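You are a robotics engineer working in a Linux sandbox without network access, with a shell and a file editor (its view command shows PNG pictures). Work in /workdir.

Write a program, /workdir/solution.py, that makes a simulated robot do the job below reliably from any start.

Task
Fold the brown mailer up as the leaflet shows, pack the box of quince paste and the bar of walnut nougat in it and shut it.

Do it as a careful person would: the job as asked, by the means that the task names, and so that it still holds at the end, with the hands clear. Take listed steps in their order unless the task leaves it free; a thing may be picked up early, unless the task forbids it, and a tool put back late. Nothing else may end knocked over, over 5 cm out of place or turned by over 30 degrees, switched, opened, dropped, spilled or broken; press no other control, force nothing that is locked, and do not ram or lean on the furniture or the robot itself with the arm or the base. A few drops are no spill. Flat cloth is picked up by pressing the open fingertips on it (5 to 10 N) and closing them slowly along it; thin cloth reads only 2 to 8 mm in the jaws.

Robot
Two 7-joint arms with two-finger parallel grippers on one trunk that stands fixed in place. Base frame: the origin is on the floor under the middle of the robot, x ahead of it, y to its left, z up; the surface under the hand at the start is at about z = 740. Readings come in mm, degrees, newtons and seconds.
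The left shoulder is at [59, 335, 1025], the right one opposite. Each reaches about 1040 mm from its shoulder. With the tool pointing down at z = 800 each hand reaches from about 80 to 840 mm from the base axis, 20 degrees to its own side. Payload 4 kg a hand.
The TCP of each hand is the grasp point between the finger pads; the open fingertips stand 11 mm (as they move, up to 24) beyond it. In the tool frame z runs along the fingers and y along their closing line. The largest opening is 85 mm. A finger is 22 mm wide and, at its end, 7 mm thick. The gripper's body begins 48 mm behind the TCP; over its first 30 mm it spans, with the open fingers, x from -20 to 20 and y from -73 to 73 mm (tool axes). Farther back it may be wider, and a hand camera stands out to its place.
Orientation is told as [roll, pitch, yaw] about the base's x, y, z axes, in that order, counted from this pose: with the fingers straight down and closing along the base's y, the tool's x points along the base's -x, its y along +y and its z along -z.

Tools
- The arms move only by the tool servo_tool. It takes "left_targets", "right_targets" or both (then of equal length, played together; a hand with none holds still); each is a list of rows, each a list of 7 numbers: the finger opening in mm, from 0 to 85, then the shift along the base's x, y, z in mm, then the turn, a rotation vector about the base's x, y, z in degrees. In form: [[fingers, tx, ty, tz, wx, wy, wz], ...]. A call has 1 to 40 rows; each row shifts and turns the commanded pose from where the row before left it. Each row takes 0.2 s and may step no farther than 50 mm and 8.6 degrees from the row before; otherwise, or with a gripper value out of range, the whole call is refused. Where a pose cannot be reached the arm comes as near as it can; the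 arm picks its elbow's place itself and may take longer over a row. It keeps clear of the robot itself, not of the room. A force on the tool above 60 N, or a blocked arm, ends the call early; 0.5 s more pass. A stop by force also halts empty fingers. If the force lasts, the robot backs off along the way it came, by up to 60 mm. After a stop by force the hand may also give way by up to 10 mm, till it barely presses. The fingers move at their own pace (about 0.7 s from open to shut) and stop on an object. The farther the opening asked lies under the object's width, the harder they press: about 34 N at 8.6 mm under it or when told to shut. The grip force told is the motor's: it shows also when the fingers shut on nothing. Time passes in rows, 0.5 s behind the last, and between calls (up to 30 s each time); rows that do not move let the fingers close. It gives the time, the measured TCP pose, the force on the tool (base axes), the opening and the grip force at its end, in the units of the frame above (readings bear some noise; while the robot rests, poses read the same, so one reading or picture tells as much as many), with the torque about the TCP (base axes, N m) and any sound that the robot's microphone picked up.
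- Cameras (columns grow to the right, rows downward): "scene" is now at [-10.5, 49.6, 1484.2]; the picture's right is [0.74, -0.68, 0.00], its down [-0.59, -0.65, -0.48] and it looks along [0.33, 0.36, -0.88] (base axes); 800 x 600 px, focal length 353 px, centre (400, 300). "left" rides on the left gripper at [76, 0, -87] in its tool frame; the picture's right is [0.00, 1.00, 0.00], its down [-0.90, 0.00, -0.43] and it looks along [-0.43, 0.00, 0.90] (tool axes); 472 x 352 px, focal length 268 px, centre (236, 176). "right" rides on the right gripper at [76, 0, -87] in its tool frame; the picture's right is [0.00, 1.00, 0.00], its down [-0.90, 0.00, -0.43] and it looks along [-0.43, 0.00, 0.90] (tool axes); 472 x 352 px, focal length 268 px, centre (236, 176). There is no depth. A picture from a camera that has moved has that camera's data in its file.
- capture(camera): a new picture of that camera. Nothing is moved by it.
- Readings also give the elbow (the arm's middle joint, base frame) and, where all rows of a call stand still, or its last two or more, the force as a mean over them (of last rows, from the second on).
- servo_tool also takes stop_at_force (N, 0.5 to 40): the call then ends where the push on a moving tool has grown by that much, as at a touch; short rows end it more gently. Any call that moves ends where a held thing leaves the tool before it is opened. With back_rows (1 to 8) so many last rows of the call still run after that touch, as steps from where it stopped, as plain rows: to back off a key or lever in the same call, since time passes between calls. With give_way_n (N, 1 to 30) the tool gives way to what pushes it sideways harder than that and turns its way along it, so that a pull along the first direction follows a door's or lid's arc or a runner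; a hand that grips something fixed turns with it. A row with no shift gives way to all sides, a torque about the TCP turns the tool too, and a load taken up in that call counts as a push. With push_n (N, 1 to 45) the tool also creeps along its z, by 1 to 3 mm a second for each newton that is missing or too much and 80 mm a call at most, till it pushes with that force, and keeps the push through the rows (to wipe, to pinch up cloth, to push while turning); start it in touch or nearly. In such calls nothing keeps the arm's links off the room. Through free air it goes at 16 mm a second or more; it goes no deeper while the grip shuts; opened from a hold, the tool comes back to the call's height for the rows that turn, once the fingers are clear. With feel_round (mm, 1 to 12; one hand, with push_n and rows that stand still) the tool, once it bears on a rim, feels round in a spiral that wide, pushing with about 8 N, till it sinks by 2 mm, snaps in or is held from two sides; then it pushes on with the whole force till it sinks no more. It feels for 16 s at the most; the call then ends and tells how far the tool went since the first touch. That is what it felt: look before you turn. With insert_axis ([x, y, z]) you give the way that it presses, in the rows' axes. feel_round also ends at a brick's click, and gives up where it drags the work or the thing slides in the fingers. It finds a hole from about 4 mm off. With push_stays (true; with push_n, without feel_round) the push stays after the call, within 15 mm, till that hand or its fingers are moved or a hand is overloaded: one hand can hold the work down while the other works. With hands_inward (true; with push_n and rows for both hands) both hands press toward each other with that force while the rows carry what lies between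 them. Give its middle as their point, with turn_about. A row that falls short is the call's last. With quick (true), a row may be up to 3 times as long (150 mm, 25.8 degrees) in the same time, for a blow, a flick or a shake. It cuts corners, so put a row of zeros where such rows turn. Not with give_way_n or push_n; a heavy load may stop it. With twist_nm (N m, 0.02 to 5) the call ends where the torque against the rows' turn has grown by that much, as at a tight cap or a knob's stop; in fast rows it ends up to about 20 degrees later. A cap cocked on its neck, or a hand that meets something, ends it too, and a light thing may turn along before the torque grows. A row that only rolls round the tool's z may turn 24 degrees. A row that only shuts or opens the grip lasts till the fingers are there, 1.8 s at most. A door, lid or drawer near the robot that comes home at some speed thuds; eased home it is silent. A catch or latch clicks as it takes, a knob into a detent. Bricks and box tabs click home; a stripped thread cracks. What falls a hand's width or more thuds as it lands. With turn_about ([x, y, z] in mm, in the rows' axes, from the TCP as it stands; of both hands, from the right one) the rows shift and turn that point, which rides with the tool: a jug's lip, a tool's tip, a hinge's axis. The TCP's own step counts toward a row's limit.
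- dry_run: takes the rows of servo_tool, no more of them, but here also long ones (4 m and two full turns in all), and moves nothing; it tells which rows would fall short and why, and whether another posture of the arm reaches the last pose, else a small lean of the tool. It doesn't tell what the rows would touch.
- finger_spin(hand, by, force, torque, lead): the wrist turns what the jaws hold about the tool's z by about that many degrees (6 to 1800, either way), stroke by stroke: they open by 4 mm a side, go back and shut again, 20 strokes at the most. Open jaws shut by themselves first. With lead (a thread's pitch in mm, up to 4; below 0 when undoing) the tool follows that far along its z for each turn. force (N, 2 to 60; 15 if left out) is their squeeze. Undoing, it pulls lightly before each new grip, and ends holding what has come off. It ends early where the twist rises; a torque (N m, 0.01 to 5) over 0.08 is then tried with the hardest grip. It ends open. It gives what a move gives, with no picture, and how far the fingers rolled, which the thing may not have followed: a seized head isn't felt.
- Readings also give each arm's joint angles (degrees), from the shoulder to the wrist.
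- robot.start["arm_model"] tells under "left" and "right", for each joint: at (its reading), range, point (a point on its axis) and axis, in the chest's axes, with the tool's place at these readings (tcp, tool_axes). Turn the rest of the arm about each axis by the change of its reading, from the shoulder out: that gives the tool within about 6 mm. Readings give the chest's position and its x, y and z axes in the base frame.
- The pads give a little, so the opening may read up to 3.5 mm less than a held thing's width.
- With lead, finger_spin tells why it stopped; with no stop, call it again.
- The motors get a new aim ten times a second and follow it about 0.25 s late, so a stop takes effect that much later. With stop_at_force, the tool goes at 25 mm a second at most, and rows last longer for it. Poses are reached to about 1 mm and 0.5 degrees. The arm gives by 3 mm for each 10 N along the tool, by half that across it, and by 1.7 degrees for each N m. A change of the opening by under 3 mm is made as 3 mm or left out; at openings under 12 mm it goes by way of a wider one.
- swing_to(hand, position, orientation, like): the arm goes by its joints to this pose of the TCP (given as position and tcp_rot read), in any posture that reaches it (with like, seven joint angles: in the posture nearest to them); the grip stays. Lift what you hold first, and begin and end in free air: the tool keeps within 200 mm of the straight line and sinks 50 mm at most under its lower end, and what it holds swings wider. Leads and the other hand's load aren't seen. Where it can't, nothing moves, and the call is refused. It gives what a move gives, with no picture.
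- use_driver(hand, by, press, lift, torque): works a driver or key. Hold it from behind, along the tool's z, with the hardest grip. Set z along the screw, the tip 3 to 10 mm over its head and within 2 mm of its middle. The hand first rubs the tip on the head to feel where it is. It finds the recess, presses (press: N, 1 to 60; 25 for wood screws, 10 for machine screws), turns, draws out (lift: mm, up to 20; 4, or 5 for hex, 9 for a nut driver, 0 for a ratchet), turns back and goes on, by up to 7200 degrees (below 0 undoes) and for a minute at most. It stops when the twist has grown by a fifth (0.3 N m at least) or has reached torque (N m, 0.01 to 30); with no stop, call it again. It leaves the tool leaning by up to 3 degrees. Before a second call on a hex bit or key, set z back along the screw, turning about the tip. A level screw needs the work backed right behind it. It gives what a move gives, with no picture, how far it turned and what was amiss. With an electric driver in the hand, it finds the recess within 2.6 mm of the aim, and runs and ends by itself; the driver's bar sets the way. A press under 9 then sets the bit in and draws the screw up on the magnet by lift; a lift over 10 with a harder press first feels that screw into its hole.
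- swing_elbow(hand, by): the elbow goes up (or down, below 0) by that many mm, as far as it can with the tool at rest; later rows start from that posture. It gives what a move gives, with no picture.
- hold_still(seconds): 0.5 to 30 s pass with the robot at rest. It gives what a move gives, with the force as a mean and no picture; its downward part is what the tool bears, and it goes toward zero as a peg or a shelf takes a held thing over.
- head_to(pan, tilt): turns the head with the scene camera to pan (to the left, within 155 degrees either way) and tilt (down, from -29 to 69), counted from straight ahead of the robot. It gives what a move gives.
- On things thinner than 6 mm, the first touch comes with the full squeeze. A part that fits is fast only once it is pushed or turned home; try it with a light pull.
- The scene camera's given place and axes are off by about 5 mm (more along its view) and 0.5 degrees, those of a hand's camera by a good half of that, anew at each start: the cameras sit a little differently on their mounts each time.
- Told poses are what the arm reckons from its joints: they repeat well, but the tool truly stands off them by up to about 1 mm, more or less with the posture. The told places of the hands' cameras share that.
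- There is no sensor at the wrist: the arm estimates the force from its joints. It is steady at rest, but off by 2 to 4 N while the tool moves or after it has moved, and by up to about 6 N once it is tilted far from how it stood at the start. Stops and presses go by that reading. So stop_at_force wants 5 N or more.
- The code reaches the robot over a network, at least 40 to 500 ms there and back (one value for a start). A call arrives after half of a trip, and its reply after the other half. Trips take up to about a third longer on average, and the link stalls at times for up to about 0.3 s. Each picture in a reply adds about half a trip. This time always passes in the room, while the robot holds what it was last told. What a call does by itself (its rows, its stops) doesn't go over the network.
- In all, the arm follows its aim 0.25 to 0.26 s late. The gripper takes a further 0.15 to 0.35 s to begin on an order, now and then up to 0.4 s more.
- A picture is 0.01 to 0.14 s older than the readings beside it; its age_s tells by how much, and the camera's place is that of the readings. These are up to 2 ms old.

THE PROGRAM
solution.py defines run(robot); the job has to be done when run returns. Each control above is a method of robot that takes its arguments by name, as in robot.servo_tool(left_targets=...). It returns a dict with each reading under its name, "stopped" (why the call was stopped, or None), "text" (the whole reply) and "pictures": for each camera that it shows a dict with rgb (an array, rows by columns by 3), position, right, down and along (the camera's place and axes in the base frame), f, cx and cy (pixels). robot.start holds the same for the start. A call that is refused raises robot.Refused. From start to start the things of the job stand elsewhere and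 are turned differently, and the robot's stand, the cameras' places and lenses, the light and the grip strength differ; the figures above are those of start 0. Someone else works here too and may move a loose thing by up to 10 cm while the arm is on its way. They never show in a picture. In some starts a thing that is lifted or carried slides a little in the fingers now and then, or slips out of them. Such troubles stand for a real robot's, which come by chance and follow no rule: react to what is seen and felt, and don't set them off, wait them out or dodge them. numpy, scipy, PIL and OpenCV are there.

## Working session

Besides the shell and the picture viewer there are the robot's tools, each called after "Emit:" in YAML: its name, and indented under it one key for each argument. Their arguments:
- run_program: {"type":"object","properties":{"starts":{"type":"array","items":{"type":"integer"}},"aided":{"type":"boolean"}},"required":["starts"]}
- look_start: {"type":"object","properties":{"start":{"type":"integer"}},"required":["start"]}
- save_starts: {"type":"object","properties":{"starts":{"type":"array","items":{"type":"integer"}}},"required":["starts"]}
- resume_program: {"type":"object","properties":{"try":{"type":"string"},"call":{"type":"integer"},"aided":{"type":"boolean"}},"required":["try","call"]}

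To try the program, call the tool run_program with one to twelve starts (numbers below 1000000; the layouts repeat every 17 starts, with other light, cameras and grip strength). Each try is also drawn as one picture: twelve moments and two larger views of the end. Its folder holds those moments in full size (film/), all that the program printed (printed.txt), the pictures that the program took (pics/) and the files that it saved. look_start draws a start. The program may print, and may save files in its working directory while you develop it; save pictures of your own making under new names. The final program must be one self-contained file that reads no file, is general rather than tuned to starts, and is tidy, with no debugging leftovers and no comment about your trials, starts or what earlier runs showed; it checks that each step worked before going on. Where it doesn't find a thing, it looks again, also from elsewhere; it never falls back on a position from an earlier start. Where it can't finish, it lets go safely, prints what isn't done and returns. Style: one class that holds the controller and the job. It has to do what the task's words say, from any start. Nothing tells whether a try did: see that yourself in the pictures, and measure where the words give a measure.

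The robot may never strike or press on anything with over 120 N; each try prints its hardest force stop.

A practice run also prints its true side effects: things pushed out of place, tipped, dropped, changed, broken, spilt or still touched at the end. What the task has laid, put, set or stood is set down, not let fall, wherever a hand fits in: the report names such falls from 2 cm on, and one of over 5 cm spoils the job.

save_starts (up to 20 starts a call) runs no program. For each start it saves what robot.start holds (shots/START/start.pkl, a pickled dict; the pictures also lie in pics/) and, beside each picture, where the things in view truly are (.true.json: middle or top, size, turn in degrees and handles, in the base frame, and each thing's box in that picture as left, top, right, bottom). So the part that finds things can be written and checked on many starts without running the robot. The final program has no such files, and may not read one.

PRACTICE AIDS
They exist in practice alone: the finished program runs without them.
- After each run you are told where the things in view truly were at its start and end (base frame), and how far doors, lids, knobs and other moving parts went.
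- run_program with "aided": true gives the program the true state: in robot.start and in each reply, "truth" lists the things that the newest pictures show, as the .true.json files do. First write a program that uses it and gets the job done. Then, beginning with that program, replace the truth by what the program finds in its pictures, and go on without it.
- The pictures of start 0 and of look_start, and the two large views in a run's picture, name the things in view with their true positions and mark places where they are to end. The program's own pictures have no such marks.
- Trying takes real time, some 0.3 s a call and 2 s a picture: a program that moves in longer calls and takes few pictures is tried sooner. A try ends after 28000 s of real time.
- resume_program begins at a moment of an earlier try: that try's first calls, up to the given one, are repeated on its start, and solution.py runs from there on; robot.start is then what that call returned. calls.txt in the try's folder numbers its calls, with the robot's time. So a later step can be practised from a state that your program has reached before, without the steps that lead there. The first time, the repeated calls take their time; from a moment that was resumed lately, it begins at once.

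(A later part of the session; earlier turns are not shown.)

Emit:
run_program:
  starts: [5,8,0,2]
  aided: true

```text
start 5: the program ran to its end; ended at 874 s after 353 calls; force stops 0; side effects: gift tray was pushed out of place; picture: runs/097_start5/film.png
truly, at the start (base frame, mm): brown mailer middle [368.0, 281.0, 741.0], turned -101.0 degrees; box of quince paste middle [404.0, -133.0, 753.0], turned -89.0 degrees; brown mailer inside top [372.0, 280.0, 743.0], turned -101.0 degrees; bar of walnut nougat middle [418.0, -256.0, 753.0], turned -78.0 degrees; brown mailer left back ear middle [476.0, 377.0, 741.0], turned to 0.0 degrees (shut 90.0, open 0.0); brown mailer left wall top middle [399.0, 440.0, 741.0], turned to 0.0 degrees (shut 90.0, open 0.0); brown mailer left outer wall middle [392.0, 405.0, 741.0], turned to -0.0 degrees (shut 90.0, open 0.0); brown mailer left inner wall middle [406.0, 475.0, 741.0], turned to 0.0 degrees (shut 90.0, open 0.0); brown mailer right inner wall middle [331.0, 88.0, 741.0], turned to 0.0 degrees (shut 90.0, open 0.0); brown mailer left lid wing middle [562.0, 352.0, 741.0], turned to 0.0 degrees (shut 90.0, open 0.0); brown mailer right wall top middle [338.0, 122.0, 741.0], turned to 0.0 degrees (shut 90.0, open 0.0); brown mailer back wall middle [456.0, 264.0, 741.0], turned to -0.0 degrees (shut 90.0, open 0.0); walnut sweets tray middle [412.0, -201.0, 746.0], turned -173.0 degrees; brown mailer left front ear middle [304.0, 411.0, 741.0], turned to -0.0 degrees (shut 90.0, open 0.0); brown mailer lid middle [542.0, 248.0, 741.0], turned to -0.0 degrees (shut 90.0, open 0.0); brown mailer right outer wall middle [344.0, 157.0, 741.0], turned to -0.0 degrees (shut 90.0, open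 0.0)
truly, at the end (base frame, mm): brown mailer middle [496.0, 241.0, 741.0], turned -89.0 degrees; box of quince paste middle [526.0, 248.0, 752.0], turned -89.0 degrees; brown mailer inside top [500.0, 241.0, 743.0], turned -89.0 degrees; bar of walnut nougat middle [474.0, 216.0, 752.0], turned -90.0 degrees; brown mailer left lid wing middle [575.0, 348.0, 857.0], turned to -1.4 degrees (shut 90.0, open 0.0); blue t-shirt middle [649.0, 705.0, 779.0], its own corners (two of the hem, then the upper outer ends) [[653.0, 628.0, 747.0], [622.0, 711.0, 742.0], [749.0, 725.0, 741.0], [577.0, 649.0, 743.0]], the middle of its top edge [724.0, 766.0, 747.0], 15% lying open; brown mailer left wall top middle [495.0, 331.0, 806.0], turned to 91.1 degrees (shut 90.0, open 0.0); brown mailer left outer wall middle [495.0, 334.0, 774.0], turned to 89.6 degrees (shut 90.0, open 0.0); brown mailer tuck flap middle [609.0, 242.0, 934.0], turned to 1.1 degrees (shut 90.0, open 0.0); brown mailer left inner wall middle [495.0, 327.0, 774.0], turned to 88.3 degrees (shut 90.0, open 0.0)
truly, parts that move: brown mailer left back ear turns from 90 (shut) to 0 (open) degrees: 0 at the start, -18.3 to 149 on the way, 89.5 at the end; brown mailer left wall top turns from 90 (shut) to 0 (open) degrees: 0 at the start, 0 to 92.2 on the way, 91.1 at the end; brown mailer left outer wall turns from 90 (shut) to 0 (open) degrees: -0 at the start, -0 to 90.4 on the way, 89.6 at the end; brown mailer left inner wall turns from 90 (shut) to 0 (open) degrees: 0 at the start, 0 to 109.7 on the way, 88.3 at the end; brown mailer right inner wall turns from 90 (shut) to 0 (open) degrees: 0 at the start, 0 to 121.9 on the way, 91.6 at the end; brown mailer left lid wing turns from 90 (shut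) to 0 (open) degrees: 0 at the start, -4.1 to 6.1 on the way, -1.4 at the end; brown mailer right wall top turns from 90 (shut) to 0 (open) degrees: 0 at the start, 0 to 89 on the way, 87.8 at the end; brown mailer back wall turns from 90 (shut) to 0 (open) degrees: -0 at the start, -0 to 143.9 on the way, 89 at the end
[10] spots | d(-3,1,-0) (206.0,-798.0,349.0,245.0,0.0)
[36] calibrated | d(0.6,1.1,-0.2) (-2.6,-3.5,1.0,-0.4,0.0,-0.1)
[259] quince paste err(-0.9,-2.1,-0.1) at(-123,-259,13) tilt0
[275] quince paste err(-2.0,-4.2,-3.5) at(30,9,12) tilt0
[277] walnut nougat err(-0.7,-0.6,0.1) at(2,-260,13) tilt0
[279] walnut nougat err(-1.2,-0.4,-0.1) at(2,-260,13) tilt0
A try to pack the bar of walnut nougat broke off: it is no longer there
A try to pack the bar of walnut nougat broke off: it is no longer there
A try to pack the bar of walnut nougat broke off: it is no longer there
Giving up: could not pack the bar of walnut nougat. Not done: pack the sweets, shut the mailer, put the tray back.

start 8: the program ran to its end; ended at 886 s after 294 calls; force stops 0; side effects: gift tray was pushed out of place; picture: runs/097_start8/film.png
truly, at the start (base frame, mm): brown mailer middle [438.0, 686.0, 741.0], turned -93.0 degrees; box of quince paste middle [569.0, 423.0, 753.0], turned -93.0 degrees; brown mailer inside top [442.0, 686.0, 743.0], turned -93.0 degrees; bar of walnut nougat middle [576.0, 299.0, 753.0], turned -82.0 degrees; brown mailer right outer wall middle [432.0, 560.0, 741.0], turned to -0.0 degrees (shut 90.0, open 0.0); brown mailer right back ear middle [520.0, 567.0, 741.0], turned to 0.0 degrees (shut 90.0, open 0.0); brown mailer right wall top middle [431.0, 524.0, 741.0], turned to 0.0 degrees (shut 90.0, open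 0.0); brown mailer right inner wall middle [429.0, 489.0, 741.0], turned to 0.0 degrees (shut 90.0, open 0.0); brown mailer right front ear middle [345.0, 575.0, 741.0], turned to -0.0 degrees (shut 90.0, open 0.0); brown mailer right lid wing middle [610.0, 571.0, 741.0], turned to 0.0 degrees (shut 90.0, open 0.0); brown mailer back wall middle [528.0, 682.0, 741.0], turned to -0.0 degrees (shut 90.0, open 0.0); brown mailer front wall middle [350.0, 690.0, 741.0], turned to 0.0 degrees (shut 90.0, open 0.0); brown mailer lid middle [615.0, 677.0, 741.0], turned to -0.0 degrees (shut 90.0, open 0.0); walnut sweets tray middle [573.0, 355.0, 746.0], turned -177.0 degrees; brown mailer left back ear middle [532.0, 796.0, 741.0], turned to 0.0 degrees (shut 90.0, open 0.0); brown mailer tuck flap middle [698.0, 673.0, 741.0], turned to -0.0 degrees (shut 90.0, open 0.0)
truly, at the end (base frame, mm): brown mailer middle [513.0, 248.0, 794.0], turned -95.0 degrees; box of quince paste middle [700.0, 55.0, 753.0], turned -6.0 degrees; brown mailer inside top [516.0, 247.0, 790.0], turned -95.0 degrees; bar of walnut nougat middle [824.0, 54.0, 753.0], turned 5.0 degrees; brown mailer front wall middle [523.0, 247.0, 859.0], turned to 88.0 degrees (shut 90.0, open 0.0); brown mailer left front ear middle [539.0, 338.0, 836.0], turned to 84.9 degrees (shut 90.0, open 0.0); brown mailer left inner wall middle [588.0, 346.0, 819.0], turned to 47.6 degrees (shut 90.0, open 0.0); brown mailer right wall top middle [566.0, 153.0, 817.0], turned to 91.1 degrees (shut 90.0, open 0.0); brown mailer left wall top middle [575.0, 377.0, 813.0], turned to 55.7 degrees (shut 90.0, open 0.0); brown mailer right inner wall middle [537.0, 159.0, 805.0], turned to 88.2 degrees (shut 90.0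, open 0.0); brown mailer right outer wall middle [536.0, 152.0, 805.0], turned to 89.6 degrees (shut 90.0, open 0.0); brown mailer left outer wall middle [547.0, 359.0, 803.0], turned to 50.5 degrees (shut 90.0, open 0.0); brown mailer lid middle [649.0, 236.0, 757.0], turned to -25.0 degrees (shut 90.0, open 0.0); brown mailer left back ear middle [563.0, 336.0, 775.0], turned to 85.2 degrees (shut 90.0, open 0.0); brown mailer left lid wing middle [658.0, 342.0, 757.0], turned to -0.6 degrees (shut 90.0, open 0.0); brown mailer back wall middle [564.0, 243.0, 752.0], turned to 88.3 degrees (shut 90.0, open 0.0)
truly, parts that move: brown mailer right outer wall turns from 90 (shut) to 0 (open) degrees: -0 at the start, -0 to 97.7 on the way, 89.6 at the end; brown mailer right back ear turns from 90 (shut) to 0 (open) degrees: 0 at the start, -17.7 to 151.6 on the way, 89.5 at the end; brown mailer right wall top turns from 90 (shut) to 0 (open) degrees: 0 at the start, 0 to 98.1 on the way, 91.1 at the end; brown mailer right inner wall turns from 90 (shut) to 0 (open) degrees: 0 at the start, 0 to 108.6 on the way, 88.2 at the end; brown mailer right front ear turns from 90 (shut) to 0 (open) degrees: -0 at the start, -30.7 to 157.5 on the way, 89.5 at the end; brown mailer right lid wing turns from 90 (shut) to 0 (open) degrees: 0 at the start, -3.2 to 1.4 on the way, 1.4 at the end; brown mailer back wall turns from 90 (shut) to 0 (open) degrees: -0 at the start, -0 to 143.4 on the way, 88.3 at the end; brown mailer front wall turns from 90 (shut) to 0 (open) degrees: 0 at the start, 0 to 148.5 on the way, 88 at the end
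[12] spots | d(-1,5,0) (254.0,-26.0,407.0,245.0,0.0)
[58] calibrated | d(0.0,-0.4,-0.5) (-2.1,-6.0,-6.8,-0.3,0.3,-0.4)
[264] RETRY lock the left wall
A try to lock the left wall broke off: the right wall is not where it was seen
[279] RETRY lock the left wall
[280] fold_side_wall:1066 l(-6.6,285.5,270.5) F(-2,-3,-1) g0.0/17.2 | d(-132,19,18) B87 lbe85 lfe85 lO51 lT56 !!Noneleft hand out of reach, approached as far as the arm can: row 10 (row 10: joint 4 at its end (1 is at the shoulder); short by 17.0 mm and 1.0 degrees)
A try to lock the left wall broke off: the right wall is not where it was seen
Giving up: could not lock the left wall. Not done: fold up the walls, pack the sweets, shut the mailer, put the tray back.

start 0: the program ran to its end; ended at 1280 s after 444 calls; force stops 0; side effects: none; picture: runs/097_start0/film.png
truly, at the start (base frame, mm): brown mailer middle [446.0, 617.0, 741.0], turned -103.0 degrees; box of quince paste middle [530.0, 228.0, 753.0], turned 169.0 degrees; brown mailer inside top [450.0, 616.0, 743.0], turned -103.0 degrees; bar of walnut nougat middle [407.0, 239.0, 753.0], turned 180.0 degrees; brown mailer back wall middle [533.0, 596.0, 741.0], turned to -0.0 degrees (shut 90.0, open 0.0); brown mailer right back ear middle [505.0, 485.0, 741.0], turned to 0.0 degrees (shut 90.0, open 0.0); brown mailer right outer wall middle [417.0, 494.0, 741.0], turned to -0.0 degrees (shut 90.0, open 0.0); brown mailer lid middle [618.0, 577.0, 741.0], turned to -0.0 degrees (shut 90.0, open 0.0); brown mailer right wall top middle [409.0, 459.0, 741.0], turned to 0.0 degrees (shut 90.0, open 0.0); brown mailer right lid wing middle [594.0, 473.0, 741.0], turned to 0.0 degrees (shut 90.0, open 0.0); brown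 mailer front wall middle [360.0, 637.0, 741.0], turned to 0.0 degrees (shut 90.0, open 0.0); brown mailer left back ear middle [558.0, 709.0, 741.0], turned to 0.0 degrees (shut 90.0, open 0.0); brown mailer right front ear middle [335.0, 525.0, 741.0], turned to -0.0 degrees (shut 90.0, open 0.0); brown mailer right inner wall middle [401.0, 425.0, 741.0], turned to 0.0 degrees (shut 90.0, open 0.0); brown mailer left outer wall middle [475.0, 739.0, 741.0], turned to -0.0 degrees (shut 90.0, open 0.0); brown mailer left lid wing middle [642.0, 680.0, 741.0], turned to 0.0 degrees (shut 90.0, open 0.0)
truly, at the end (base frame, mm): brown mailer right wall top middle [509.0, 386.0, 807.0], turned to 87.4 degrees (shut 90.0, open 0.0); walnut sweets tray middle [462.0, 234.0, 746.0], turned 85.0 degrees; brown mailer right outer wall middle [509.0, 383.0, 774.0], turned to 89.6 degrees (shut 90.0, open 0.0); brown mailer right lid wing middle [510.0, 395.0, 781.0], turned to 93.0 degrees (shut 90.0, open 0.0); brown mailer lid middle [508.0, 476.0, 805.0], turned to 90.7 degrees (shut 90.0, open 0.0); brown mailer tuck flap middle [454.0, 475.0, 775.0], turned to 88.9 degrees (shut 90.0, open 0.0); brown mailer front wall middle [451.0, 475.0, 774.0], turned to 89.5 degrees (shut 90.0, open 0.0); brown mailer back wall middle [564.0, 477.0, 774.0], turned to 90.8 degrees (shut 90.0, open 0.0); brown mailer left wall top middle [506.0, 566.0, 807.0], turned to 85.9 degrees (shut 90.0, open 0.0); brown mailer left inner wall middle [506.0, 563.0, 775.0], turned to 93.4 degrees (shut 90.0, open 0.0)
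truly, parts that move: brown mailer back wall turns from 90 (shut) to 0 (open) degrees: -0 at the start, -0 to 143.4 on the way, 90.8 at the end; brown mailer right back ear turns from 90 (shut) to 0 (open) degrees: 0 at the start, -16.8 to 156.1 on the way, 89.5 at the end; brown mailer right outer wall turns from 90 (shut) to 0 (open) degrees: -0 at the start, -0 to 97.5 on the way, 89.6 at the end; brown mailer lid turns from 90 (shut) to 0 (open) degrees: -0 at the start, -53.5 to 91.5 on the way, 90.7 at the end; brown mailer right wall top turns from 90 (shut) to 0 (open) degrees: 0 at the start, 0 to 93 on the way, 87.4 at the end; brown mailer right lid wing turns from 90 (shut) to 0 (open) degrees: 0 at the start, -1.1 to 172 on the way, 93 at the end; brown mailer front wall turns from 90 (shut) to 0 (open) degrees: 0 at the start, 0 to 149.6 on the way, 89.5 at the end; brown mailer left back ear turns from 90 (shut) to 0 (open) degrees: 0 at the start, -16.8 to 150.4 on the way, 89.5 at the end
[11] spots | d(-4,-0,0) (258.0,-18.0,411.0,245.0,0.0)
[56] calibrated | d(-0.3,-1.1,0.4) (-1.4,-4.8,1.0,-0.5,-0.3,-0.1)
[66] slipped | d(1,-1,0) 
[287] quince paste err(0.8,-2.6,-0.5) at(12,-188,13) tilt0
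[300] quince paste err(0.1,1.1,-0.2) at(26,10,12) tilt0
[303] walnut nougat err(2.0,0.1,0.2) at(-112,-193,13) tilt0
[305] walnut nougat err(4.1,0.6,0.2) at(-112,-193,13) tilt0
[316] quince paste err(0.2,1.6,-0.0) at(26,9,12) tilt0
[316] walnut nougat err(0.8,0.9,0.5) at(-26,-18,12) tilt0
The mailer is folded up, packed and shut.

start 2: the program ran to its end; ended at 1261 s after 442 calls; force stops 0; side effects: none; picture: runs/097_start2/film.png
truly, at the start (base frame, mm): brown mailer middle [419.0, 646.0, 741.0], turned -129.0 degrees; box of quince paste middle [476.0, 291.0, 753.0], turned -85.0 degrees; brown mailer inside top [422.0, 644.0, 743.0], turned -129.0 degrees; bar of walnut nougat middle [499.0, 169.0, 753.0], turned -74.0 degrees; brown mailer right back ear middle [414.0, 502.0, 741.0], turned to 0.0 degrees (shut 90.0, open 0.0); brown mailer right outer wall middle [339.0, 549.0, 741.0], turned to -0.0 degrees (shut 90.0, open 0.0); brown mailer right wall top middle [317.0, 521.0, 741.0], turned to 0.0 degrees (shut 90.0, open 0.0); brown mailer back wall middle [488.0, 590.0, 741.0], turned to -0.0 degrees (shut 90.0, open 0.0); brown mailer right inner wall middle [294.0, 494.0, 741.0], turned to 0.0 degrees (shut 90.0, open 0.0); brown mailer right lid wing middle [489.0, 452.0, 741.0], turned to 0.0 degrees (shut 90.0, open 0.0); brown mailer right front ear middle [279.0, 613.0, 741.0], turned to -0.0 degrees (shut 90.0, open 0.0); brown mailer lid middle [556.0, 534.0, 741.0], turned to -0.0 degrees (shut 90.0, open 0.0); brown mailer front wall middle [351.0, 702.0, 741.0], turned to 0.0 degrees (shut 90.0, open 0.0); brown mailer left back ear middle [560.0, 680.0, 741.0], turned to 0.0 degrees (shut 90.0, open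 0.0); brown mailer left outer wall middle [499.0, 744.0, 741.0], turned to -0.0 degrees (shut 90.0, open 0.0); brown mailer tuck flap middle [621.0, 481.0, 741.0], turned to -0.0 degrees (shut 90.0, open 0.0)
truly, at the end (base frame, mm): walnut sweets tray middle [487.0, 220.0, 746.0], turned -169.0 degrees; brown mailer right wall top middle [502.0, 425.0, 807.0], turned to 80.6 degrees (shut 90.0, open 0.0); brown mailer right outer wall middle [502.0, 422.0, 774.0], turned to 89.6 degrees (shut 90.0, open 0.0); brown mailer right lid wing middle [503.0, 433.0, 781.0], turned to 90.4 degrees (shut 90.0, open 0.0); brown mailer right inner wall middle [502.0, 429.0, 776.0], turned to 98.6 degrees (shut 90.0, open 0.0); brown mailer lid middle [500.0, 515.0, 805.0], turned to 90.6 degrees (shut 90.0, open 0.0); brown mailer front wall middle [443.0, 514.0, 774.0], turned to 89.5 degrees (shut 90.0, open 0.0); brown mailer back wall middle [556.0, 517.0, 774.0], turned to 90.8 degrees (shut 90.0, open 0.0); brown mailer left wall top middle [497.0, 605.0, 806.0], turned to 91.4 degrees (shut 90.0, open 0.0)
truly, parts that move: brown mailer right back ear turns from 90 (shut) to 0 (open) degrees: 0 at the start, -20.5 to 153 on the way, 89.5 at the end; brown mailer right outer wall turns from 90 (shut) to 0 (open) degrees: -0 at the start, -0 to 97.1 on the way, 89.6 at the end; brown mailer right wall top turns from 90 (shut) to 0 (open) degrees: 0 at the start, 0 to 86.5 on the way, 80.6 at the end; brown mailer back wall turns from 90 (shut) to 0 (open) degrees: -0 at the start, -0 to 144.9 on the way, 90.8 at the end; brown mailer right inner wall turns from 90 (shut) to 0 (open) degrees: 0 at the start, 0 to 124.1 on the way, 98.6 at the end; brown mailer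 right lid wing turns from 90 (shut) to 0 (open) degrees: 0 at the start, -4.2 to 172 on the way, 90.4 at the end; brown mailer right front ear turns from 90 (shut) to 0 (open) degrees: -0 at the start, -35 to 158.7 on the way, 89.5 at the end; brown mailer lid turns from 90 (shut) to 0 (open) degrees: -0 at the start, -55.4 to 91.5 on the way, 90.6 at the end
[12] spots | d(-1,2,0) (250.0,-26.0,403.0,245.0,0.0)
[64] calibrated | d(-0.2,0.3,0.1) (-1.2,-7.3,1.1,-0.5,-0.0,-0.0)
[282] quince paste err(1.0,0.3,0.2) at(-126,-186,13) tilt0
[295] quince paste err(-0.9,0.7,-0.5) at(27,7,12) tilt0
[298] walnut nougat err(0.3,-0.4,-0.1) at(-1,-187,13) tilt0
[300] walnut nougat err(1.8,-0.2,0.0) at(-1,-187,13) tilt0
[313] quince paste err(-0.1,0.8,0.6) at(28,8,12) tilt0
[313] walnut nougat err(-0.0,-0.2,0.3) at(-24,-20,12) tilt0
The mailer is folded up, packed and shut.
```

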